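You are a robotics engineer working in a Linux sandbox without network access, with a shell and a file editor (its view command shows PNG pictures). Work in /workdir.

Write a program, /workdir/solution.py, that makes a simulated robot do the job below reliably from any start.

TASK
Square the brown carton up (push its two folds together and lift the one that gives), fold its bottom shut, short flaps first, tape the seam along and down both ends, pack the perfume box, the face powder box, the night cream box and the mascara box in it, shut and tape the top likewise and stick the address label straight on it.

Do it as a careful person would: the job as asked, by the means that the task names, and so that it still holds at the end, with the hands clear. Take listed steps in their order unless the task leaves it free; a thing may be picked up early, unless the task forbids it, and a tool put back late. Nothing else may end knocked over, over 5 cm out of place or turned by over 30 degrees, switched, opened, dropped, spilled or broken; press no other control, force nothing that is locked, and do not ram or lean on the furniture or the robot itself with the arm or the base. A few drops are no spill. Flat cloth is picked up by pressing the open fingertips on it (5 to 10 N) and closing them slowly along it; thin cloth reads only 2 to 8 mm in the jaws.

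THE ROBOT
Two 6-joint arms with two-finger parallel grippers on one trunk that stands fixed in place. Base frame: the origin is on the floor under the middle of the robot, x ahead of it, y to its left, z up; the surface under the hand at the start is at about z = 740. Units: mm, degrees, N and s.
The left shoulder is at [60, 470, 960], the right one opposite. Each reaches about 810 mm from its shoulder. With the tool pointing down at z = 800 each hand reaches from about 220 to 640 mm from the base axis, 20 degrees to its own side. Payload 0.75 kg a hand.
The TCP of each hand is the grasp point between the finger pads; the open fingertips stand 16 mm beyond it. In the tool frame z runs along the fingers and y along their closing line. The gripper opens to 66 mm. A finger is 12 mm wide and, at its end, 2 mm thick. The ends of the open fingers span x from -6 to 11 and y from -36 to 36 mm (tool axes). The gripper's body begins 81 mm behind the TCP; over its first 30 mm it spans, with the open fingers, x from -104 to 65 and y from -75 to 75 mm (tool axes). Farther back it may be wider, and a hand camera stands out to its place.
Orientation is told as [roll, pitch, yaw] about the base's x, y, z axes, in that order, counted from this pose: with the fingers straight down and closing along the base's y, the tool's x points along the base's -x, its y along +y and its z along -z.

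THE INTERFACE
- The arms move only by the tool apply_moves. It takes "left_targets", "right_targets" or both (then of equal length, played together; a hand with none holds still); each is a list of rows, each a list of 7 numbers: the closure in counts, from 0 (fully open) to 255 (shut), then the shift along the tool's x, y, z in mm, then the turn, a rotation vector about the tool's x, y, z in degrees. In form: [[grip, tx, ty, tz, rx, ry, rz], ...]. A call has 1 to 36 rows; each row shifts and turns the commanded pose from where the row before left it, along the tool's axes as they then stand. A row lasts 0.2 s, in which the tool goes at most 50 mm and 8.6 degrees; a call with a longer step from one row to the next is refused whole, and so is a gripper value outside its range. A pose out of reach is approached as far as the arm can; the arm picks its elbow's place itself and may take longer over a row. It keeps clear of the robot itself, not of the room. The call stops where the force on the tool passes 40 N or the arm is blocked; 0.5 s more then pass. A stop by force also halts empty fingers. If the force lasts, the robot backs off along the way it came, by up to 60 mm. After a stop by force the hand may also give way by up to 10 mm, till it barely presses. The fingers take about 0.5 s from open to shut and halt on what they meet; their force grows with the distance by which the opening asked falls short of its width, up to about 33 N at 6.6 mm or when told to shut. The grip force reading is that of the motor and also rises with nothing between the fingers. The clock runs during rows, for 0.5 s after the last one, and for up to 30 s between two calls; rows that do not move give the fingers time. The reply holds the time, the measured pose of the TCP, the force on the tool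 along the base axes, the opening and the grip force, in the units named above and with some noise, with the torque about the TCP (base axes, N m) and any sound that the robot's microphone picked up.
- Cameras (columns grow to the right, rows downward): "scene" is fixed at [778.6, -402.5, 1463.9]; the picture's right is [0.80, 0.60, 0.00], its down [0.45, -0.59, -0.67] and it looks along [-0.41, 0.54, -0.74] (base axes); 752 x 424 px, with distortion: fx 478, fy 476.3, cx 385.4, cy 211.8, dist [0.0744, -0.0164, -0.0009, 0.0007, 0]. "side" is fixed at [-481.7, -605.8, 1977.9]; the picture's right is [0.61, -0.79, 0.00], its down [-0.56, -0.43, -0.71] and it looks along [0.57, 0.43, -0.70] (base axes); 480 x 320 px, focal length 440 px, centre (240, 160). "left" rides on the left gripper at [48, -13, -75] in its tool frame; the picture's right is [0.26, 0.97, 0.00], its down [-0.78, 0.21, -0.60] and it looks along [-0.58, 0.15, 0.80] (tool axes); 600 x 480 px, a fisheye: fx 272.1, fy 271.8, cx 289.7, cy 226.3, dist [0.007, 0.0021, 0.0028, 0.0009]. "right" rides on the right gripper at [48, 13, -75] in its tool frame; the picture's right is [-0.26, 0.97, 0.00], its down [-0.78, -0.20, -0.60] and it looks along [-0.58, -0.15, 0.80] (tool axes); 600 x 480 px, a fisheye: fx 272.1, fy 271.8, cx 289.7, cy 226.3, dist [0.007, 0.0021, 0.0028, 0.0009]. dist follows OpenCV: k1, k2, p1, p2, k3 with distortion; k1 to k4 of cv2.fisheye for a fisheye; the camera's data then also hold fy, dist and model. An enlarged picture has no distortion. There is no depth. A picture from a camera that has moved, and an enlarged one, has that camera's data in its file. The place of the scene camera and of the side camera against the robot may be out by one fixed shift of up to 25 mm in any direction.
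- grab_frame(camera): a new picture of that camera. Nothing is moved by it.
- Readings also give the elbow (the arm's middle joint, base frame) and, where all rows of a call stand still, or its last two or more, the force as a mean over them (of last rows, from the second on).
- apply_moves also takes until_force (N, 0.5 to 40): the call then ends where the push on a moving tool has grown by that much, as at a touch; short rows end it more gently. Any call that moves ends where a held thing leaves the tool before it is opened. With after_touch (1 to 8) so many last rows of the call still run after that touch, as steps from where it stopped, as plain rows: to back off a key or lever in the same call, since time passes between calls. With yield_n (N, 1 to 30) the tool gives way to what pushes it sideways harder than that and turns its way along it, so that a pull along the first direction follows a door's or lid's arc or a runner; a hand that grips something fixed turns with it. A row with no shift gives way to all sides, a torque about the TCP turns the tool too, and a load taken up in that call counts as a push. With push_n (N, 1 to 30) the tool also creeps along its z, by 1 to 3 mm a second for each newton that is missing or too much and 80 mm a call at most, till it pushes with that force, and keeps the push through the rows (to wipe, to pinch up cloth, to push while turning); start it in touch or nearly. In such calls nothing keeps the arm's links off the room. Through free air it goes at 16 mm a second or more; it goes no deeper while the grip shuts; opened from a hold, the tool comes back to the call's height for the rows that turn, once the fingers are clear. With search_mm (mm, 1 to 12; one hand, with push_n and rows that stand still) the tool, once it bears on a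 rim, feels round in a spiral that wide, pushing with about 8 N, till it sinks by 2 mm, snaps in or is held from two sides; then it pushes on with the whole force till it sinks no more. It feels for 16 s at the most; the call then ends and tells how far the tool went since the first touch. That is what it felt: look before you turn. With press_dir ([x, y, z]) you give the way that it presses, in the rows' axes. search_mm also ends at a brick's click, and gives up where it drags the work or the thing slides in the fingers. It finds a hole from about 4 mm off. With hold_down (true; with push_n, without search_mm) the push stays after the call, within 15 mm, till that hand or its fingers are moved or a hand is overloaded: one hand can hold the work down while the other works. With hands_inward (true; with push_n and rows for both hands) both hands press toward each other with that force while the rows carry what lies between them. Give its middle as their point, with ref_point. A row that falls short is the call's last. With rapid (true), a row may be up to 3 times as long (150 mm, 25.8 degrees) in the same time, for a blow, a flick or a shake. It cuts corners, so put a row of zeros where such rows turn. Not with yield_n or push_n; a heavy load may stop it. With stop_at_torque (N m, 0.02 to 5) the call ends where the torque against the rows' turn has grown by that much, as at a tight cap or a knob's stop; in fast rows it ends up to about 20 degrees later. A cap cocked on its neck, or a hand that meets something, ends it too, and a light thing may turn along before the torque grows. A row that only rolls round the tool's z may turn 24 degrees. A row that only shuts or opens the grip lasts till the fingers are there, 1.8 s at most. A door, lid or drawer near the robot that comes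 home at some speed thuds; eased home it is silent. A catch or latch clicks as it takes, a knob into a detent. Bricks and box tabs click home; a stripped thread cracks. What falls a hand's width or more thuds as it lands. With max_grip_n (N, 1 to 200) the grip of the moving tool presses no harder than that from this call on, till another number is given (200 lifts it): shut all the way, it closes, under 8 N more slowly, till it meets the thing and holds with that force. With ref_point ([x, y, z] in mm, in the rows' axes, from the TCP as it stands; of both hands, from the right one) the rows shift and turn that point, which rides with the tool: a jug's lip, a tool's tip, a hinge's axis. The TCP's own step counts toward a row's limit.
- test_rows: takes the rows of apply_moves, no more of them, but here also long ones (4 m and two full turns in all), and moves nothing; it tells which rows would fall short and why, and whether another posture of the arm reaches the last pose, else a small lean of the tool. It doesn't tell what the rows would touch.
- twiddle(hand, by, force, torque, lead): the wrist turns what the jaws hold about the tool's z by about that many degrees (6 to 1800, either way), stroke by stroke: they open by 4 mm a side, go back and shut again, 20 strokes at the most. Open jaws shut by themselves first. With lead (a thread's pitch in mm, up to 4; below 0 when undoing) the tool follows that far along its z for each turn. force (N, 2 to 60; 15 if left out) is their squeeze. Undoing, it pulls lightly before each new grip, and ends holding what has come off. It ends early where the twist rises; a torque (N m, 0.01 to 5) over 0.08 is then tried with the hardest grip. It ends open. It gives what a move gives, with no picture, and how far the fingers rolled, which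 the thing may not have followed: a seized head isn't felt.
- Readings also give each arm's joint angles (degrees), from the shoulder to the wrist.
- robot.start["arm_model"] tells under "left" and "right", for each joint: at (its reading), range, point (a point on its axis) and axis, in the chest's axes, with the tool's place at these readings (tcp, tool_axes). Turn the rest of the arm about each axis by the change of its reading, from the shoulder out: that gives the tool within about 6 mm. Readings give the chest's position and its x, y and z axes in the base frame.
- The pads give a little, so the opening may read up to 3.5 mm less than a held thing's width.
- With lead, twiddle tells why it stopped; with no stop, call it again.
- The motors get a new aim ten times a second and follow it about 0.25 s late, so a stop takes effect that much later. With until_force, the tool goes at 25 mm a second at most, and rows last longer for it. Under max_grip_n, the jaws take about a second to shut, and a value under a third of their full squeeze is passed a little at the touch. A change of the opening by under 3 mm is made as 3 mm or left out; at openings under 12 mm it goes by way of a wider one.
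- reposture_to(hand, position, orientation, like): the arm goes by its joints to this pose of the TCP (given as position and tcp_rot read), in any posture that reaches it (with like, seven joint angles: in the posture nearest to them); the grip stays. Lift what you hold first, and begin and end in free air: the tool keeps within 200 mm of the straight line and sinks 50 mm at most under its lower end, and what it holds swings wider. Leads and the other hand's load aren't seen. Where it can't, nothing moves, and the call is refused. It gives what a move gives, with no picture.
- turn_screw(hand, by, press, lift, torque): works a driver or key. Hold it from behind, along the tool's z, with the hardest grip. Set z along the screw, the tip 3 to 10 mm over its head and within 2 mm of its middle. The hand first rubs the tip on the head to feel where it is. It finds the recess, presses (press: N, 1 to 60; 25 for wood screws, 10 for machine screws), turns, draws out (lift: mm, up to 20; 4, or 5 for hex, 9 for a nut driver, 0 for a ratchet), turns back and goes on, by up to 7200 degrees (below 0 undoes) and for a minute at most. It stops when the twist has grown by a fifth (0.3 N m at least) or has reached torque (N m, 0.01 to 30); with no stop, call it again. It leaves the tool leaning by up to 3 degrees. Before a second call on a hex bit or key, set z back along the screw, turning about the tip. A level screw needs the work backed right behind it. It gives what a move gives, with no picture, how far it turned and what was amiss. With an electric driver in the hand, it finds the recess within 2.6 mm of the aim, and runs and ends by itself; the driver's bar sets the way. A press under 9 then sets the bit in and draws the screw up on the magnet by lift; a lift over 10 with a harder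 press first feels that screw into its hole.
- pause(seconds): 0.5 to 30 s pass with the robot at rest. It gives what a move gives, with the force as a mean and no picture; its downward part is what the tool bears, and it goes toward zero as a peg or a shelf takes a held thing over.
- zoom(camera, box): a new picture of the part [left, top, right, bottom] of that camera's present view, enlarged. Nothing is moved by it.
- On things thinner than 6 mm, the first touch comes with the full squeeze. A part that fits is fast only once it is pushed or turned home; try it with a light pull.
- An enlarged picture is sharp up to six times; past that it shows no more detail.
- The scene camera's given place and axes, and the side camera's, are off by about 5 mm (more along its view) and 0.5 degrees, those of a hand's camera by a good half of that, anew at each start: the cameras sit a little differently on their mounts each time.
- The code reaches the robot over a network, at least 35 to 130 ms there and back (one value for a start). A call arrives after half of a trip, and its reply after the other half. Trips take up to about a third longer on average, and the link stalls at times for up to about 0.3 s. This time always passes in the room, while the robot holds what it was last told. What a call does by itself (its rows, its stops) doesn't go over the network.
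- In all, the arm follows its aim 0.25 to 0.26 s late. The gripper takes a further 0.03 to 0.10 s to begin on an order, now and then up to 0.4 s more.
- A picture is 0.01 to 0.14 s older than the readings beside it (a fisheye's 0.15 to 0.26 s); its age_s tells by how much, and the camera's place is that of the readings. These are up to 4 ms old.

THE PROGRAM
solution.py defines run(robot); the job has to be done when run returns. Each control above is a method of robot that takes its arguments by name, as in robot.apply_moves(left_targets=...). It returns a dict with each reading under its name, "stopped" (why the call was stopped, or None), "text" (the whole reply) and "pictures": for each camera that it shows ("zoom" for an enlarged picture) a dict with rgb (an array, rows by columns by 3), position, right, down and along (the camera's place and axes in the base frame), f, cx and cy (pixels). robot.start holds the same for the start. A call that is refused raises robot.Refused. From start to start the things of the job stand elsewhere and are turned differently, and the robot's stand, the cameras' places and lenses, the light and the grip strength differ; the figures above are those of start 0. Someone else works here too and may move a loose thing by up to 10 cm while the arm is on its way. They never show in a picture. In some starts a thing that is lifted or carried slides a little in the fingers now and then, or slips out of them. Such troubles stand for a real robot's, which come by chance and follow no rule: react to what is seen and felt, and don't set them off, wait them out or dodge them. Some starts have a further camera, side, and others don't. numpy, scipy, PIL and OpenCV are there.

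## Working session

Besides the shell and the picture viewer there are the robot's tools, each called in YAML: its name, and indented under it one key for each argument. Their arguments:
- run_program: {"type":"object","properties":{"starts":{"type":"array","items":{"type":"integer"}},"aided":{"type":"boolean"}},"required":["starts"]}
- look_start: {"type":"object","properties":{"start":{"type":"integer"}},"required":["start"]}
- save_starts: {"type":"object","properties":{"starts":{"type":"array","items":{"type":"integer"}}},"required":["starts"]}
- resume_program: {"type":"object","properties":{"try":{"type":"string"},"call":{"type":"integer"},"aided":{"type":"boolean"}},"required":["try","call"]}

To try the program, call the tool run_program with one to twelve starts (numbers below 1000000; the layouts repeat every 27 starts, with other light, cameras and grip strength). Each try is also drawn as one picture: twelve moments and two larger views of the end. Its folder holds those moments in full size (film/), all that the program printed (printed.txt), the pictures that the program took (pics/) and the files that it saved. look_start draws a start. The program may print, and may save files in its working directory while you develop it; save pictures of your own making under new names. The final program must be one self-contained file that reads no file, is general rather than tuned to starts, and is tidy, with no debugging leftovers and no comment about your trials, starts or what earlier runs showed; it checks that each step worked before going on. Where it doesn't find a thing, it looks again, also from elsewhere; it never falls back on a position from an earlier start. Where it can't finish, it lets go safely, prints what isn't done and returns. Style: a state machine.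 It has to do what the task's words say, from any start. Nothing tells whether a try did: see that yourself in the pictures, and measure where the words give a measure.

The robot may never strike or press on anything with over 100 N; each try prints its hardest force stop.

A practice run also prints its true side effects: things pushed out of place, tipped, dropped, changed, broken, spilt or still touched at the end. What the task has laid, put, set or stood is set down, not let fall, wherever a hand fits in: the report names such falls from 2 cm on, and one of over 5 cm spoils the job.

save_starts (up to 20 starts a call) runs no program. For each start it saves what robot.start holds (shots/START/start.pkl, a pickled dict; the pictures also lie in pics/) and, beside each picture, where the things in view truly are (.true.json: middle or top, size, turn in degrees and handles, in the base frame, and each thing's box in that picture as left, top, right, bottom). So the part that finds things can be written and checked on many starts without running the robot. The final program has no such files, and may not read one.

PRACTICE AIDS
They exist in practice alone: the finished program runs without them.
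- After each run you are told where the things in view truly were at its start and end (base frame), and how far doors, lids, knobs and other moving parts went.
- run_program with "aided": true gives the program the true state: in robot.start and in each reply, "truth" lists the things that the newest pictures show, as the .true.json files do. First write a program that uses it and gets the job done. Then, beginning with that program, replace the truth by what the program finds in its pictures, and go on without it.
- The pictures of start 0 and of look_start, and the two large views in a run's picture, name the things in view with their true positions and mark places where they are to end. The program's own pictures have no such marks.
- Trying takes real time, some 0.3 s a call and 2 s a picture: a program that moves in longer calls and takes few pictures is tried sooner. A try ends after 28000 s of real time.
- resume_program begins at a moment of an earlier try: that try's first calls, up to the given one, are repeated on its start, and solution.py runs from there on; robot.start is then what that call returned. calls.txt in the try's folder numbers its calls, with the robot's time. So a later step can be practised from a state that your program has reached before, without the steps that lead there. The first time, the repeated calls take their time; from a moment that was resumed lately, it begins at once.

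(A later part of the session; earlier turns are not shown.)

```bash
cd /workdir; ls; ls dev; wc -l dev/core.py dev/p_*.py; cat dev/mk.sh; cat dev/std.txt
```

```text
__pycache__
dev
pics
runs
shots
solution.py
start0
v
c2.py
cal1.py
cal2.py
cal3.py
calib.py
core.py
core_old.py
cv.py
dbg.py
exp1.txt
geo.py
harness.py
last.sh
layouts.py
lib0.py
m.py
mj.sh
mk.sh
mock.py
mockjob.py
off.py
offjob.py
ol.py
ov.py
p_1cam.py
p_2room.py
p_3see.py
p_4scout.py
p_5ways.py
p_5yplan.py
p_6job.py
pack1.py
pr.sh
rp.sh
s.py
st.sh
std.txt
stubs.py
study1.py
sv.py
t.py
zs.sh
   411 dev/core.py
    62 dev/p_1cam.py
   188 dev/p_2room.py
   219 dev/p_3see.py
   270 dev/p_4scout.py
   255 dev/p_5ways.py
   148 dev/p_5yplan.py
   769 dev/p_6job.py
  2322 total
#!/bin/bash
# mk.sh < experiment : builds solution.py from the parts, the harness and stdin
cd /workdir; cat dev/core.py $(ls dev/p_*.py 2>/dev/null) dev/harness.py - > solution.py; python3 -m py_compile solution.py
def before(j): j.troubles.clear()
def after(j):
    global END
    if j.troubles.total()>1: END=j.state
    tell()
```

```bash
cd /workdir; cat dev/core.py
```

```text
import re
from collections import Counter
from itertools import product

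import cv2
import numpy as np
from scipy.ndimage import binary_opening, distance_transform_edt, map_coordinates
from scipy.optimize import least_squares
from scipy.spatial.distance import cdist
from scipy.spatial.transform import Rotation

TABLE = 740.0
EX, EY, EZ = np.eye(3)
TOOL_DOWN = np.diag([-1.0, 1.0, -1.0])
STRETCHED = 12.0    # rows stall where the wrist is bent less than this
NO_LOAD = 0.0, np.zeros(3)      # a load's mass and its middle in the tool's frame


class Trouble(Exception):
    """A step did not work."""


class Stopped(Trouble):
    """An arm was stopped on its way."""


# ---------------------------------------------------------------- geometry

def vec(*a):
    return np.array(a if len(a) > 1 else a[0], float)


def unit(v):
    v = vec(v)
    return v / np.linalg.norm(v)


def cross(a, b):
    return np.array([a[1] * b[2] - a[2] * b[1], a[2] * b[0] - a[0] * b[2], a[0] * b[1] - a[1] * b[0]])


def rot(v):
    """Rotation matrix of a rotation vector in degrees."""
    return cv2.Rodrigues(np.radians(vec(v)))[0]


def rotvec(R):
    return Rotation.from_matrix(R).as_rotvec(degrees=True)


def tool_axes(z, x=None, y=None):
    """Tool orientation from the fingers' direction and a rough x or y axis."""
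    z = unit(z)
    if x is None:
        x = cross(vec(y), z)
    x = unit(vec(x) - z * (vec(x) @ z))
    return np.stack([x, cross(z, x), z], 1)


def sind(a):
    return np.sin(np.radians(a))


def cosd(a):
    return np.cos(np.radians(a))


def wrap(a, period=360.0):
    return (a + period / 2) % period - period / 2


class Pose:
    """A place and an orientation."""

    def __init__(self, p=(0, 0, 0), R=None):
        self.p = vec(p)
        self.R = np.eye(3) if R is None else R

    def __matmul__(self, o):
        if isinstance(o, Pose):
            return Pose(self.p + self.R @ o.p, self.R @ o.R)
        return vec(o) @ self.R.T + self.p

    def inv(self):
        return Pose(-self.R.T @ self.p, self.R.T)

    def shifted(self, d):
        return Pose(self.p + vec(d), self.R)

    def back(self, d):
        return Pose(self.p - d * self.R[:, 2], self.R)

    def turned(self, v, about):
        Q = rot(v)
        return Pose(vec(about) + Q @ (self.p - vec(about)), Q @ self.R)

    def toward(self, o, t):
        return Pose(self.p + t * (o.p - self.p), rot(t * rotvec(o.R @ self.R.T)) @ self.R)

    def gap(self, o):
        return np.linalg.norm(o.p - self.p), np.linalg.norm(rotvec(o.R @ self.R.T))


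# ---------------------------------------------------------------- arms

class Arm:
    """One arm: kinematics, its joints' give and friction, and where it was last told to be."""

    JOINTS = [0, 1, 3, 4, 5, 6]
    GIVE = vec(0.68, 0.22, 0.2, 0.9, 0.45, 4.8)          # degrees per N m

    def __init__(self, name, start):
        m, chest = start["arm_model"][name], vec(start["chest position"])
        self.name, self.side = name, 1 if name == "left" else -1
        self.at = vec(m["at"])[self.JOINTS]
        self.limits = vec(m["range"])[self.JOINTS]
        self.points = vec(m["point"])[self.JOINTS] + chest
        self.axes = np.array([unit(m["axis"][i]) for i in self.JOINTS])
        u, _, vt = np.linalg.svd(vec(m["tool_axes"]).T)
        self.home = Pose(vec(m["tcp"]) + chest, u @ vt)
        self.lengths = np.linalg.norm(np.diff([*self.points[[1, 2, 4]], self.home.p], axis=0), axis=1)
        self.offset = np.zeros(6)    # true joint angles less those read
        self.skew = np.zeros(6)      # how the camera sits off its given place
        self.table_tone = vec(-0.26, 0.03, 5.05)
        self.load = NO_LOAD
        self.grip = 0
        self.friction = vec(0.1, 0.65, 0.39, 0.14, 0.17, 0.17)      # degrees by which a moving joint trails
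        self.lag = np.zeros(6)      # the way each joint last moved
        self.trim = np.zeros(6)
        self.read(start)
        self.guess_aim()
        self.q_goal = self.q + self.offset

    def chain(self, q):
        R, t, points, axes = np.eye(3), np.zeros(3), np.empty((6, 3)), np.empty((6, 3))
        turn = self.axes * np.radians(q - self.at)[:, None]
        for i in range(6):
            points[i], axes[i] = R @ self.points[i] + t, R @ self.axes[i]
            R = R @ cv2.Rodrigues(turn[i])[0]
            t = points[i] - R @ self.points[i]
        return Pose(R @ self.home.p + t, R @ self.home.R), points, axes

    def fk(self, q):
        return self.chain(q)[0]

    def ik(self, goal, q, rounds=40):
        """Joint angles for a pose, from a first guess, and by how much they miss it."""
        q = vec(q)
        for _ in range(rounds):
            pose, points, axes = self.chain(q)
            e = np.concatenate([goal.p - pose.p, 200 * np.radians(rotvec(goal.R @ pose.R.T))])
            if e @ e < 0.002:
                break
            J = np.vstack([np.cross(axes, pose.p - points).T, 200 * axes.T])
            d = np.degrees(J.T @ np.linalg.solve(J @ J.T + 30 * np.eye(6), e))
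            q = np.clip(q + d * min(1, 20 / np.abs(d).max()), *self.limits.T)
        return q, np.linalg.norm(e)

    def wrist(self, goal):
        """From the shoulder to the wrist, for this pose of the tool."""
        return goal.back(self.lengths[2]).p - self.points[1]

    def slack(self, goal):
        """How much reach is left at this pose, before the elbow is straight or the shoulder on its stop."""
        (a, b, _), w = self.lengths, self.wrist(goal)
        lowest = 78.7 - (self.limits[1, 1] - 3)
        elbow = a * vec(cosd(lowest), sind(lowest))
        far = b - np.linalg.norm((np.hypot(*w[:2]), w[2]) - elbow) if w[2] < elbow[1] else np.inf
        return min(a + b - np.linalg.norm(w), far)

    def postures(self, goal):
        """The joint angles that reach a pose with the elbow up: one set for each way of the wrist."""
        (a, b, _), w = self.lengths, self.wrist(goal)
        d = np.linalg.norm(w)
        if not 80 < d < a + b - 1:
            return []
        rise = np.degrees(np.arcsin(w[2] / d))
        upper = rise + np.degrees(np.arccos((a * a + d * d - b * b) / (2 * a * d)))
        fore = rise - np.degrees(np.arccos((b * b + d * d - a * a) / (2 * b * d)))
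        heading = np.degrees(np.arctan2(w[1], w[0]))
        M = (rot(heading * EZ) @ rot(-fore * EY)).T @ goal.R @ rot(-90 * EY)
        roll, pitch, twist = np.degrees([np.arctan2(M[1, 0], -M[2, 0]), np.arccos(np.clip(M[0, 0], -1, 1)),
                                         np.arctan2(M[0, 1], M[0, 2])])
        out = []
        for sign, half in ((1, 0), (-1, 180)):
            q = vec(-self.side * heading, 78.7 - upper, 11.3 + upper - fore,
                    wrap(half - self.side * roll), sign * pitch, wrap(half - self.side * twist))
            if np.all(q > self.limits[:, 0]) and np.all(q < self.limits[:, 1]):
                out.append(q)
        return out

    def follow(self, poses, q):
        """The joint angles along a path, beginning near q; None if the arm cannot follow it."""
        out = []
        for pose in poses:
            q_new, miss = self.ik(pose, q, 12)
            if miss > 1 or (out and np.abs(q_new - q).max() > 25):
                return None
            q = q_new
            out.append(q)
        return np.array(out)

    def entries(self, poses):
        """The ways in which the arm can follow a path, the one with the least swing first."""
        ways = [self.follow(poses, q) for q in self.postures(poses[0])]
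        ways = [w for w in ways if w is not None and np.abs(w[:, 4]).min() > STRETCHED + 2
                and np.all(np.abs(vec(w, w - self.offset) - self.limits.mean(1)) < np.ptp(self.limits, axis=1) / 2 - 3)]
        return sorted(ways, key=lambda w: np.abs(w[0] - self.q_goal).sum() + np.abs(np.diff(w, axis=0)).sum())

    def read(self, reply):
        n = self.name
        turn = Rotation.from_euler("xyz", reply[n + "_tcp_rot"], degrees=True).as_matrix()
        self.reading = Pose(reply[n + "_position"], turn @ TOOL_DOWN)
        self.q = self.ik(self.reading, vec(reply[n + "_joint angles"])[self.JOINTS], 3)[0]
        self.width = reply[n + "_width"]
        self.force = vec(reply.get(n + "_mean force", reply[n + "_contact_force"]))
        self.moment = vec(reply[n + "_moment"])

    @property
    def pose(self):
        """Where the tool truly is."""
        return self.fk(self.q + self.offset)

    def sag(self, q, push=None):
        """How far the joints give under the arm's weight, its load and a push of the tool."""
        pose, P, axes = self.chain(q)
        weights = [(0.4 * P[1] + 0.6 * P[2], 0.48, 2), (0.4 * P[2] + 0.6 * P[3], 0.2, 3),
                   (0.4 * P[3] + 0.6 * P[4], 0.25, 4), (P[5], 0.07, 5), (pose.back(110).p, 0.42, 6),
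                   (pose @ self.load[1], self.load[0], 6)]
        forces = [(at, -9.81 * kg * EZ, n) for at, kg, n in weights]
        if push is not None:
            forces.append((pose @ push[1], -vec(push[0]), 6))
        torque = np.zeros(6)
        for at, f, n in forces:
            torque[:n] += np.sum(axes[:n] * np.cross(at - P[:n], f), 1) / 1000
        return self.GIVE * torque

    def solve(self, track):
        """The joint angles for a track of poses or joint angles, from where the arm is."""
        q, out = self.q_goal, []
        for goal in track:
            q, miss = self.ik(goal, q) if isinstance(goal, Pose) else (goal, 0)
            if miss > 6:
                raise Trouble("the %s arm does not reach %s" % (self.name, goal.p.round()))
            out.append(q)
        return out

    def rows(self, angles, grips, pushes):
        """Rows that take the true arm through these joint angles; notes the new aim."""
        q, rows = self.q_goal, []
        for q_new, grip, push in zip(angles, grips, pushes):
            self.lag = np.clip(self.lag + (q_new - q) / 0.12, -1, 1)
            q = q_new
            self.q_aim = q - self.offset - self.sag(q, push) + self.friction * self.lag + self.trim
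            aim = self.fk(self.q_aim)
            step = self.aim.inv() @ aim
            shift, turn = step.p, rotvec(step.R)
            scale = min(1, 49.5 / max(np.linalg.norm(shift), 1e-6), 8.5 / max(np.linalg.norm(turn), 1e-6))
            self.aim = self.aim @ Pose(shift * scale, rot(turn * scale))
            self.grip = self.grip if grip is None else grip
            rows.append([int(self.grip)] + (np.r_[shift, turn] * scale).tolist())
        self.q_goal = q
        return rows

    def learn(self):
        """After a move through free air, put what is left of the miss down to trim and friction."""
        miss = self.q_goal - self.offset - self.q
        if np.abs(miss).max() < 2.5:
            print("   learn", self.name, (miss * 100).round(), self.lag, (self.trim * 100).round(), (self.friction * 100).round()) if LOUD else 0  # DEV
            moved = np.abs(self.lag) == 1
            self.trim = np.clip(self.trim + 0.5 * miss * moved, -1.5, 1.5)
            self.friction = np.clip(self.friction + 0.25 * miss * moved * self.lag, 0, 1.5)
            self.lag = np.where(np.abs(miss) > 0.05, np.sign(miss), self.lag)

    def guess_aim(self):
        """Work out the aim from the force that the motors report."""
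        pose, P, axes = self.chain(self.q)
        torque = np.sum(axes * (np.cross(pose.p - P, self.force) / 1000 + self.moment), 1)
        self.q_aim = self.q - self.sag(self.q) - self.GIVE * torque
        self.aim = self.fk(self.q_aim)
        self.q_goal, self.lag = self.q + self.offset, np.zeros(6)

    @property
    def goal(self):
        """Where the tool was last sent."""
        return self.fk(self.q_goal)


def sample(start, ways, step, turn=6.0):
    """Poses along straight legs through the ways, at most so far apart."""
    out = []
    for way in ways:
        mm, deg = start.gap(way)
        n = max(1, int(np.ceil(max(mm / step, deg / turn))))
        out += [start.toward(way, (i + 1) / n) for i in range(n)]
        start = way
    return out


def dense(ways, step=25.0):
    return [ways[0]] + sample(ways[0], ways[1:], step, 8.0)


class Rig:
    """Both arms, moved in true coordinates."""

    def __init__(self, robot):
        self.robot = robot
        self.left, self.right = Arm("left", robot.start), Arm("right", robot.start)
        self.arms = (self.left, self.right)
        self.heard = Counter()

    def note(self, reply):
        for line in reply["text"].splitlines():
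            if line.startswith("heard"):
                self.heard.update(re.findall("[a-z]+", line))
        for arm in self.arms:
            arm.read(reply)
        return reply

    def play(self, tracks, grips=None, pushes=None, free=False, **options):
        """Play lists of poses, one pose a row, on one or both arms."""
        n = max(len(t) for t in tracks.values())

        def padded(items):
            items = items if isinstance(items, list) else [items]
            return items + items[-1:] * (n - len(items))

        angles = {arm: arm.solve(padded(track)) for arm, track in tracks.items()}
        rows = {arm: arm.rows(qs, padded((grips or {}).get(arm)), padded((pushes or {}).get(arm)))
                for arm, qs in angles.items()}
        for i in range(0, n, 36):
            targets = {arm.name + "_targets": r[i:i + 36] for arm, r in rows.items()}
            stopped = self.note(self.robot.apply_moves(**targets, **options))["stopped"]
            if stopped:
                self.regain(stopped, *self.arms)
        if free:
            for arm in tracks:
                arm.learn()

    def regain(self, why, *arms):
        """After a stop, find out what these arms now aim at."""
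        self.note(self.robot.pause(seconds=0.8))
        for arm in arms:
            arm.guess_aim()
        raise Stopped(why)

    def move(self, arm, *ways, step=30.0, turn=6.0, grip=None, push=None, **options):
        self.play({arm: sample(arm.goal, ways, step, turn)}, {arm: grip}, {arm: push}, **options)

    def move_all(self, ways, step=30.0, turn=6.0, **options):
        self.play({arm: sample(arm.goal, way, step, turn) for arm, way in ways.items()}, **options)

    def settle(self, goals, within=1.0):
        """Go to these poses in free air and take out what the joints' friction leaves."""
        for _ in range(4):
            self.move_all({arm: [goal] for arm, goal in goals.items()}, 15.0, free=True)
            if all(arm.pose.gap(goal)[0] < within for arm, goal in goals.items()):
                break

    def swing(self, arm, q, grip=None):
        """Go to these joint angles, all joints turning evenly."""
        line = np.linspace(arm.q_goal, q, 41)
        stretched = np.flatnonzero(np.abs(line[:, 4]) < STRETCHED)
        if len(stretched):
            first, last = line[np.clip(stretched[[0, -1]] + (-1, 1), 0, 40)]
            self.glide(arm, first, grip)
            for stop in np.linspace(first, last, int(np.abs(last - first).max() / 60) + 2)[1:]:
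                self.reposture(arm, stop)
        self.glide(arm, q, grip)

    def glide(self, arm, q, grip):
        n = int(np.abs(q - arm.q_goal).sum() / 3) + 2
        track, last = [], arm.q_goal
        for t in np.linspace(0, 1, n)[1:]:
            here = arm.q_goal + t * (q - arm.q_goal)
            mm, deg = arm.fk(last).gap(arm.fk(here))
            if mm > 25 or deg > 4.5 or np.abs(here - last).max() > 5 or t == 1:
                track.append(here)
                last = here
        self.play({arm: track}, {arm: grip}, free=True)
        self.confirm(arm)

    def reposture(self, arm, q):
        """Take the wrist through its stretched position, where rows would stall."""
        arm.rows([q], [None], [None])
        arm.aim = arm.fk(arm.q_aim)
        turn = Rotation.from_matrix(arm.aim.R @ TOOL_DOWN).as_euler("xyz", degrees=True)
        try:
            self.note(self.robot.reposture_to(hand=arm.name, position=arm.aim.p.tolist(), orientation=turn.tolist(),
                                              like=np.insert(arm.q_aim, 2, 0).tolist()))
        except self.robot.Refused as why:
            self.regain(str(why), arm)
        self.confirm(arm)

    def confirm(self, arm):
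        mm, deg = arm.pose.gap(arm.goal)
        if mm > 20 or deg > 12 or np.abs(arm.q + arm.offset - arm.q_goal).max() > 20:
            self.regain("the %s arm is not where it was sent" % arm.name, arm)

    def set_grip(self, grips, force=200):
        """Open or shut the fingers, pressing no harder than the force."""
        for arm, grip in grips.items():
            arm.grip = grip
        rows = {arm.name + "_targets": [[int(grip), 0, 0, 0, 0, 0, 0]] for arm, grip in grips.items()}
        self.note(self.robot.apply_moves(**rows, max_grip_n=force))


def opening(width):
    """The grip value for an opening in mm."""
    return round(255 * (1 - min(width, 66) / 66))
```

```bash
cd /workdir; cat dev/p_1cam.py dev/p_2room.py dev/p_3see.py
```

```text
# ---------------------------------------------------------------- cameras

class View:
    """A picture with its lens and the place it was taken from."""

    def __init__(self, picture):
        self.rgb = picture["rgb"]
        u, _, vt = np.linalg.svd(vec([picture[k] for k in ("right", "down", "along")]).T)
        self.pose = Pose(picture["position"], u @ vt)
        self.f = vec(picture["f"], picture.get("fy", picture["f"]))
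        self.centre = vec(picture["cx"], picture["cy"])
        self.fisheye = picture.get("model") == "fisheye"
        self.dist = vec(list(picture.get("dist", ())) + [0] * 5)[:5]

    def bend(self, t):
        k, s = self.dist, t * t
        return 1 + s * (k[0] + s * (k[1] + s * (k[2] + s * k[3])))

    def warp(self, a, b):
        k1, k2, p1, p2, k3 = self.dist
        s = np.minimum(a * a + b * b, 2.0)
        return 1 + s * (k1 + s * (k2 + s * k3)), 2 * p1 * a * b + p2 * (s + 2 * a * a), p1 * (s + 2 * b * b) + 2 * p2 * a * b

    def project(self, points, pose=None):
        x, y, z = np.moveaxis((pose or self.pose).inv() @ points, -1, 0)
        if self.fisheye:
            r = np.hypot(x, y) + 1e-9
            t = np.arctan2(r, z)
            scale = t * self.bend(t) / r
            a, b = x * scale, y * scale
        else:
            a, b = x / np.maximum(z, 1e-3), y / np.maximum(z, 1e-3)
            gain, da, db = self.warp(a, b)
            a, b = a * gain + da, b * gain + db
        return np.stack([a, b], -1) * self.f + self.centre

    def rays(self, pixels):
        a0, b0 = np.moveaxis((vec(pixels) - self.centre) / self.f, -1, 0)
        if self.fisheye:
            t = r = np.hypot(a0, b0) + 1e-9
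            for _ in range(5):
                t = r / self.bend(t)
            d = np.stack([a0 * np.sin(t) / r, b0 * np.sin(t) / r, np.cos(t)], -1)
        else:
            a, b = a0, b0
            for _ in range(6):
                gain, da, db = self.warp(a, b)
                a, b = (a0 - da) / gain, (b0 - db) / gain
            d = np.stack([a, b, np.ones_like(a)], -1)
        return (d / np.linalg.norm(d, axis=-1, keepdims=True)) @ self.pose.R.T

    def on_level(self, pixels, z):
        d = self.rays(pixels)
        return self.pose.p + d * ((z - self.pose.p[2]) / d[..., 2:])

    def pick(self, image, pixels):
        """The image's values at these pixels."""
        p = np.asarray(pixels, np.float32)
        grid = p.reshape(-1, p.shape[-2] if p.ndim > 1 else 1, 2)
        return cv2.remap(image, grid, None, cv2.INTER_LINEAR).reshape(p.shape[:-1] + image.shape[2:])


# ---------------------------------------------------------------- keeping clear

def shell(x0, x1, y0, y1, z0, z1, pitch=22.0):
    """Points all over the faces of a block, as balls of no size."""
    axes = [np.linspace(a, b, int(np.ceil((b - a) / pitch)) + 1) for a, b in ((x0, x1), (y0, y1), (z0, z1))]
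    grid = np.stack(np.meshgrid(*axes, indexing="ij"), -1).reshape(-1, 3)
    grid = grid[((grid == grid.min(0)) | (grid == grid.max(0))).any(1)]
    return np.c_[grid, np.zeros(len(grid))]


PALM = np.vstack([shell(-24, 28, -75, 75, -111, -77), shell(20, 68, -28, 28, -98, -72),
                  shell(-104, -44, -22, 22, -152, -105), shell(-44, -20, -22, 22, -105, -85),
                  [[0, 0, -135, 32], [0, 0, -165, 32], [0, 0, -200, 38]]])


def fingers(width):
    """Balls along the edges of both fingers at this opening."""
    balls = []
    for t in np.linspace(0, 1, 5):
        for x in (-1 - 24 * t, 10 + 20 * t):
            for y in (width / 2, width / 2 + 2 + 26 * t):
                balls += [[x, y, 16 - 76 * t, 0], [x, -y, 16 - 76 * t, 0]]
    return vec(balls)


class Block:
    """A box in the room: its middle pose and its size."""

    def __init__(self, pose, size):
        self.pose, self.size = pose, vec(size)

    def distance(self, points):
        d = np.abs((points - self.pose.p) @ self.pose.R) - self.size / 2
        return np.linalg.norm(np.maximum(d, 0), axis=-1) + np.minimum(d.max(-1), 0)


class Group:
    """Blocks taken as one thing."""

    def __init__(self, blocks):
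        self.blocks = blocks

    def distance(self, points):
        return np.min([block.distance(points) for block in self.blocks], 0)


def placed(pose, balls):
    return np.c_[pose @ balls[:, :3], balls[:, 3]]


def balls_of(blocks):
    return np.vstack([placed(b.pose, shell(*np.outer(b.size, (-0.5, 0.5)).ravel())) for b in blocks])


def swept(poses, width=0.0):
    """Balls of the hand at all these poses."""
    hand = np.vstack([PALM, fingers(width)])
    return np.vstack([placed(pose, hand) for pose in poses])


def thinned(balls, pitch=12.0):
    return balls[np.unique(np.round(balls / pitch), axis=0, return_index=True)[1]]


def gap(thing, balls):
    return (thing.distance(balls[:, :3]) - balls[:, 3]).min()


class Room:
    """What the arms have to keep clear of, and ways round it."""

    def __init__(self, rig):
        self.rig = rig
        self.blocks = {"table": Block(Pose((700, 0, TABLE - 50)), (1000, 3000, 100)),
                       "deck": Block(Pose((-122, 0, 738)), (600, 3000, 200))}
        self.carried = {arm: np.zeros((0, 4)) for arm in rig.arms}
        self.random = np.random.default_rng(0)

    def body(self, arm, q, width=None):
        """The arm, its hand and what it carries, as balls (x, y, z, radius)."""
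        pose, joints, _ = arm.chain(q)
        width = (66 if arm.grip < 200 else arm.width) if width is None else width
        hand = np.vstack([PALM, fingers(width), self.carried[arm]])
        t = np.linspace(0, 1, 8)[:, None]
        links = np.vstack([joints[1] + (joints[2] - joints[1]) * t[4:], joints[2] + (joints[4] - joints[2]) * t])
        return np.vstack([placed(pose, hand), np.c_[links, np.full(len(links), 36.0)]])

    def gaps(self, arm, q, width=None, other=None, but=()):
        """The distance from the arm at these joint angles to each thing, and to the balls of the other arm."""
        balls = self.body(arm, q, width)
        gaps = {name: gap(block, balls) for name, block in self.blocks.items() if name not in but}
        if other is not None:
            gaps["other arm"] = (cdist(balls[:, :3], other[:, :3]) - balls[:, 3:] - other[:, 3]).min() - 8
        return gaps

    def free(self, balls, but=("table",)):
        """The least distance from these balls to a thing."""
        Room.worst = min((gap(block, balls), name) for name, block in self.blocks.items() if name not in but)[1]  # DEV
        return min(gap(block, balls) for name, block in self.blocks.items() if name not in but)

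    def partner(self, arm):
        other = self.rig.right if arm is self.rig.left else self.rig.left
        return self.body(other, other.q_goal)

    def clearance(self, arm, qs, width=None, other=None, but=()):
        return min(min(self.gaps(arm, q, width, other, but).values()) for q in qs)

    def route(self, arm, goal, width=None, margin=30.0):
        """Joint angles to pass on a free way to the goal."""
        other, start = self.partner(arm), arm.q_goal
        ends = [self.gaps(arm, q, width, other) for q in (start, goal)]

        def free(q):
            away = [np.abs(q - end).max() for end in (start, goal)]
            gaps = self.gaps(arm, q, width, other)
            wide_berth = min(gaps.values()) - 40 if len(self.carried[arm]) else gaps["other arm"]
            if abs(q[4]) < STRETCHED + 2 and wide_berth < 110 and away[0] > 15:      # a change of posture would be refused
                return False
            return all(d >= min(margin, *(e[name] - 4 + 0.4 * a for e, a in zip(ends, away))) for name, d in gaps.items())

        def joined(a, b):
            n = int(np.abs((b - a) * (1, 1, 1, 0.5, 0.5, 0.3)).sum() / 2.5) + 2
            return all(free(a + t * (b - a)) for t in self.random.permutation(np.linspace(0, 1, n)))

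        if len(self.carried[arm]):      # a straight line tilts the load least
            line = arm.follow(dense([arm.fk(start), arm.fk(goal)], 20), start)
            if line is not None and np.abs(line[-1] - goal).max() < 5 and np.abs(line[:, 4]).min() > STRETCHED and all(map(free, line)):
                return [*line[4:-2:4], goal]
        if joined(start, goal):
            return [goal]
        trees = [[start]], [[goal]]
        for attempt in range(600):
            spread = vec(20, 25, 25, 30, 30, 30) * min(1.5, 0.3 + attempt / 60)
            q = start + self.random.random() * (goal - start) + spread * self.random.normal(size=6)
            q = np.clip(q, arm.limits[:, 0] + 8, arm.limits[:, 1] - 8)
            tcp = arm.fk(q).p
            if not (150 < tcp[0] < 680 and tcp[2] < 1300 and abs(q[0]) < 85 and free(q)):
                continue
            links = []
            for tree in trees:
                near = sorted(tree, key=lambda way: np.abs(way[-1] - q).sum())[:3]
                links.append(next((way for way in near if joined(way[-1], q)), None))
            if links[0] and links[1]:
                return links[0][1:] + [q] + links[1][::-1]
            for tree, way in zip(trees, links):
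                if way:
                    tree.append(way + [q])
        raise Trouble("no free way for the %s arm" % arm.name)

    def travel(self, arm, q, grip=None):
        """Take the arm to these joint angles without touching anything."""
        for tries_left in (2, 1, 0):
            try:
                for stop in self.route(arm, q, None if grip is None else 66):
                    self.rig.swing(arm, stop, grip)
                return
            except Stopped as why:
                print("travel", arm.name, why, arm.q, stop)  # DEV
                if not tries_left or (len(self.carried[arm]) and arm.width < 0.8):
                    raise

    def choose(self, arm, paths, width=None, but=(), enough=15.0):
        """Of several paths, the first that is clear enough, or the clearest: (its number, joint angles, clearance)."""
        best = None
        for rank, ways in enumerate(paths):
            if not all(arm.slack(pose) > 8 for pose in ways):
                continue
            for qs in arm.entries(dense(ways)):
                room = self.clearance(arm, qs, width, None, but)
                score = min(room, enough) - 0.3 * rank - 0.004 * np.abs(qs[0] - arm.q_goal).sum() - 2 * (qs[0, 4] < 0)
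                if best is None or score > best[0]:
                    best = score, rank, qs, room
            if best and best[3] > enough - 0.3 * rank:
                break
        if best is None:
            raise Trouble("the %s arm has no posture for its way" % arm.name)
        return best[1:]

    def enter(self, arm, paths, grip, but=("carton", "table")):
        """Go to the beginning of the best of these paths; returns its number."""
        rank, qs, room = self.choose(arm, paths, None if grip is None else 66 * (1 - grip / 255), but)
        print("   enter", arm.name, rank, qs[0].round(), qs[-1].round(), round(room))  # DEV
        if room < -4:
            raise Trouble("no room for the %s hand" % arm.name)
        self.travel(arm, qs[0], grip)
        return rank


# ---------------------------------------------------------------- seeing

ANY = (-9, 9)
COLOURS = {    # ranges of warmth, greenness and brightness, as logarithms against the table's
    "table": ((-0.1, 0.1), (-0.05, 0.05), (-0.9, 0.35)),
    "card": ((0.55, 1.6), (-0.1, 0.2), (-1.6, 9)),
    "purple": ((-0.15, 0.33), (-9, -0.25), (-2, 9)),
    "pink": ((0.25, 0.75), (-0.55, -0.08), (-0.8, 9)),
    "blue": ((-9, -0.25), (-0.25, 0.02), (-2, 9)),
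    "grey": ((0.11, 0.5), (-0.1, 0.06), ANY),
    "dark": ((-0.4, 0.6), (-0.2, 0.2), (-9, -0.6)),
    "white": ((0.13, 0.45), (-0.08, 0.05), (0.1, 9)),
    "red": ((0.75, 9), (-9, -0.22), (-2, 9)),
    "reddish": ((0.42, 9), (-9, -0.09), (-3, 9)),
    "orange": ((1.02, 9), (-0.2, 0.4), (-1.6, 9))}
CORNERS = vec([(x, y, z) for x in (-0.5, 0.5) for y in (-0.5, 0.5) for z in (-0.5, 0.5)])
EDGES = np.array([(i, i | bit) for i in range(8) for bit in (1, 2, 4) if not i & bit])


def corners(blocks):
    return np.vstack([b.pose @ (CORNERS * b.size) for b in blocks])


def hits(blocks, eye, points):
    """Which of the rays from the eye through these points meet a block."""
    met = np.zeros(len(points), bool)
    for b in blocks:
        start, way = (eye - b.pose.p) @ b.pose.R, (points - eye) @ b.pose.R + 1e-9
        t = (b.size / 2 * vec(-1, 1)[:, None, None] - start) / way
        met |= np.maximum(t.min(0).max(1), 0) < t.max(0).min(1)
    return met


class Sight(View):
    """A hand camera's picture, sorted by colour; its place follows the arm's calibration."""

    def __init__(self, picture, arm):
        super().__init__(picture)
        self.arm, self.q, self.mount = arm, arm.q, arm.reading.inv() @ self.pose
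        self.rgb = cv2.GaussianBlur(self.rgb.astype(np.float32), (0, 0), 0.7)
        tone = np.log(self.rgb + 4) @ np.float32([[1, -0.5, 1 / 3], [0, 1, 1 / 3], [-1, -0.5, 1 / 3]])
        bluish = cv2.inRange(tone, (-0.5, -0.04, 4.3), (-0.13, 0.09, 5.6)) > 0
        if bluish.mean() > 0.02:
            arm.table_tone = np.median(tone[bluish], 0)
        self.tone = tone - arm.table_tone.astype(np.float32)
        self.masks = {}
        self.hidden = np.zeros(self.rgb.shape[:2], np.uint8)
        for finger in (fingers(arm.width)[side::2, :3] for side in (0, 1)):
            outline = cv2.convexHull(np.int32(self.project(finger, self.mount)))
            cv2.polylines(cv2.fillConvexPoly(self.hidden, outline, 1), [outline], True, 1, 12)
        self.place()

    def place(self):
        mount = self.mount.turned(self.arm.skew[3:], self.mount.p).shifted(self.arm.skew[:3])
        self.pose = self.arm.fk(self.q + self.arm.offset) @ mount

    def mask(self, colour):
        """1 where the picture has this colour; "not table" is all but the table."""
        if colour.startswith("not "):
            return 1 - self.mask(colour[4:])
        if colour not in self.masks:
            self.masks[colour] = np.float32(cv2.inRange(self.tone, *zip(*COLOURS[colour])) > 0)
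        return self.masks[colour]

    def shows(self, colour, points):
        return self.pick(self.mask(colour), self.project(points))

    def rim(self, blocks, pitch):
        """Points on the blocks' outline as seen from here: (corner, corner, share) and the outward directions."""
        c = corners(blocks)
        ends = (EDGES + 8 * np.arange(len(blocks))[:, None, None]).reshape(-1, 2)
        counts = (np.linalg.norm(c[ends[:, 0]] - c[ends[:, 1]], axis=1) / pitch).astype(int)
        a, b = np.repeat(ends, counts, axis=0).T
        t = np.concatenate([(np.arange(n) + 0.5) / max(n, 1) for n in counts])[:, None]
        points = c[a] + t * (c[b] - c[a])
        side = np.cross(c[b] - c[a], points - self.pose.p)
        side /= np.linalg.norm(side, axis=1, keepdims=True) + 1e-9
        met = [hits(blocks, self.pose.p, points + d * side) for d in (-0.2, 0.2)]
        keep = met[0] != met[1]
        keep[keep] = ~hits(blocks, self.pose.p, points[keep] + (5 * np.where(met[0], 1, -1)[:, None] * side)[keep])
        return a[keep], b[keep], t[keep], (np.where(met[0], 1, -1)[:, None] * side)[keep]


class Match:
    """The edges that a picture shows near the outline of some blocks."""

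    def __init__(self, sight, blocks, colour, reach, pitch=5.0, behind="table"):
        a, b, t, outward = sight.rim(blocks, pitch)
        c = corners(blocks)
        points = c[a] + t * (c[b] - c[a])
        self.sight, self.doubts = sight, 0
        self.a, self.b, self.t, self.pixels, self.normals = a[:0], b[:0], t[:0], np.zeros((0, 2)), np.zeros((0, 2))
        if not len(a):
            return
        pixels = sight.project(points)
        per_mm = sight.project(points + outward) - pixels
        along = sight.project(points + 1e-3 * (c[b] - c[a])) - pixels
        normal = along[:, ::-1] * (1, -1) / (np.linalg.norm(along, axis=1, keepdims=True) + 1e-12)
        scale = np.sum(per_mm * normal, 1, keepdims=True)
        normal, scale = normal * np.sign(scale), np.abs(scale) + 1e-6
        steps = np.linspace(-1, 1, 41)
        line = pixels[:, None] + (np.maximum(reach * scale, 2.5) * steps)[..., None] * normal[:, None]

        def beside(image, px):
            return sight.pick(image, line + px * normal[:, None])

        inside, outside = beside(sight.mask(colour), -2.5), beside(sight.mask(behind), 3)
        step = np.linalg.norm(beside(sight.rgb, -1) - beside(sight.rgb, 1), axis=-1)
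        strength = step * (inside > 0.5) * (outside > 0.5) * (1 - 0.5 * steps ** 2)
        best = strength.argmax(1)
        near = step ** 4 * (np.abs(line - line[np.arange(len(a)), best][:, None]).max(-1) < 1.6) + 1e-9
        size = sight.rgb.shape[1::-1]
        seen = np.all((line[:, [0, -1]] > 4) & (line[:, [0, -1]] < vec(size) - 4), axis=(1, 2))
        seen &= sight.pick(sight.hidden, pixels) == 0
        found = seen & (strength.max(1) > 12)
        self.doubts = np.sum(seen & ~found & (beside(sight.mask(behind), -3)[:, 20] > 0.5))
        if not colour.startswith("not "):
            self.doubts += np.sum(seen & ~found & (beside(sight.mask(colour), 3)[:, 20] > 0.5))
        self.a, self.b, self.t = a[found], b[found], t[found]
        self.pixels = (np.sum(line * near[..., None], 1) / near.sum(1, keepdims=True))[found]
        self.normals = (normal / scale)[found]

    def misses(self, c):
        """How far, in mm, the outline of blocks with these corners lies outside the edges found."""
        return np.sum((self.sight.project(c[self.a] + self.t * (c[self.b] - c[self.a])) - self.pixels) * self.normals, 1)


def softened(misses, scale):
    """Residuals in which what lies far off counts little."""
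    return np.sign(misses) * scale * np.sqrt(np.log1p((misses / scale) ** 2))


def fit(sights, shape, guess, spread, colour, reaches=(10, 6, 3), pitch=5.0, behind="table"):
    """Fit the numbers of shape(numbers), a list of blocks, to the pictures.

    Returns them, the share of the visible outline that agrees, and their standard errors."""
    x, guess, spread = vec(guess), vec(guess), vec(spread)
    for reach in reaches:
        matches = [Match(s, shape(x), colour, reach, pitch, behind) for s in sights]

        def residuals(x):
            c = corners(shape(x))
            return np.concatenate([softened(m.misses(c), reach / 3) / 3 for m in matches] + [(x - guess) / spread])

        result = least_squares(residuals, x, x_scale=spread, diff_step=None, max_nfev=8, xtol=1e-4, ftol=1e-3)
        x = result.x
    misses = np.abs(np.concatenate([m.misses(corners(shape(x))) for m in matches]))
    share = np.sum(misses < 2.2) / (len(misses) + sum(m.doubts for m in matches) + 3)
    return x, share, np.sqrt(np.diag(np.linalg.inv(result.jac.T @ result.jac)))


def scan(score, origin, pitch, size, yaws=range(0, 180, 6), ring=10.0):
    """The best place (x, y, yaw) and its worth for a rectangle on a map that is high inside it and low round it."""
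    n = int(np.hypot(*size) / 2 / pitch + ring / pitch) + 1
    grid = np.stack(np.meshgrid(*[np.arange(-n, n + 1) * pitch] * 2, indexing="ij"), -1)
    best = (-np.inf, None)
    for yaw in yaws:
        out = (np.abs(grid @ rot(yaw * EZ)[:2, :2]) - vec(size) / 2).max(-1)
        inner, band = out < 0, (out > 2) & (out < 2 + ring)
        worth = cv2.filter2D(score, -1, np.float32(inner / inner.sum() - 0.5 * band / band.sum()), borderType=cv2.BORDER_CONSTANT)
        at = np.unravel_index(worth.argmax(), worth.shape)
        if worth[at] > best[0]:
            best = worth[at], vec(*(vec(origin[:2]) + pitch * vec(at)), yaw)
    return best[1], best[0]


def level(origin, extent, pitch, z):
    """A level grid of points."""
    x, y = np.meshgrid(*[o + np.arange(0, e, pitch) for o, e in zip(origin, extent)], indexing="ij")
    return np.stack([x, y, np.full_like(x, z)], -1)


def lying(x, z=TABLE):
    """The pose of (x, y, yaw) at this height."""
    return Pose((x[0], x[1], z), rot(x[2] * EZ))


def place_of(pose):
    """The (x, y, yaw) of a level pose."""
    return vec(*pose.p[:2], np.degrees(np.arctan2(pose.R[1, 0], pose.R[0, 0])))


def solid(sights, points, views=1):
    """1 at the points through which fewer than so many pictures show the table."""
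    return np.float32(sum(s.shows("table", points) > 0.9 for s in sights) < views)


# ---------------------------------------------------------------- the carton

LENGTH, WIDTH, FLAP, CARD, SLIT = 200.0, 140.0, 70.0, 4.0, 6.0
LONG_HINGE, SHORT_HINGE = 46.0, 42.0      # from the middle of a wall to the hinges of its flaps


def carton_blocks(pose, shear=90.0, up=(0, 0, 0, 0), down=(0, 0, 0, 0)):
    """The walls and flaps of the carton; its x runs along the long walls and its z along the tube.

    The flaps' angles go round it: right (-y), far (+x), left, near."""
    slant = vec(cosd(shear), sind(shear), 0) * WIDTH / 2
    hinges = [-EX * LENGTH / 2 - slant, EX * LENGTH / 2 - slant, EX * LENGTH / 2 + slant, -EX * LENGTH / 2 + slant]
    blocks = []
    for i, (a, b) in enumerate(zip(hinges, hinges[1:] + hinges[:1])):
        along, length, half = unit(b - a), (LENGTH, WIDTH)[i % 2], (LONG_HINGE, SHORT_HINGE)[i % 2]
        wall = pose @ Pose((a + b) / 2, np.stack([along, cross(EZ, along), EZ], 1))
        blocks.append(Block(wall @ Pose((0, -1.7, 0)), (length, CARD, 2 * half)))
        for end, angle in ((1, up[i]), (-1, down[i])):
            flap = wall @ Pose((0, 0, end * half), rot(-end * angle * EX))
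            blocks.append(Block(flap @ Pose((0, -1.7, end * FLAP / 2)), (length - SLIT, CARD, FLAP)))
    return blocks


def lying_middle(pose, shear):
    """The middle of the carton that lies on a long wall, bottom flaps toward -x, upper long wall toward -y."""
    return pose @ Pose((0, WIDTH / 2 * (1 - cosd(shear)), 3.7 + WIDTH / 2 * sind(shear)), np.stack([EY, -EZ, -EX], 1))


def flat_carton(pose, shear=2.0):
    return carton_blocks(lying_middle(pose, shear), shear)
```

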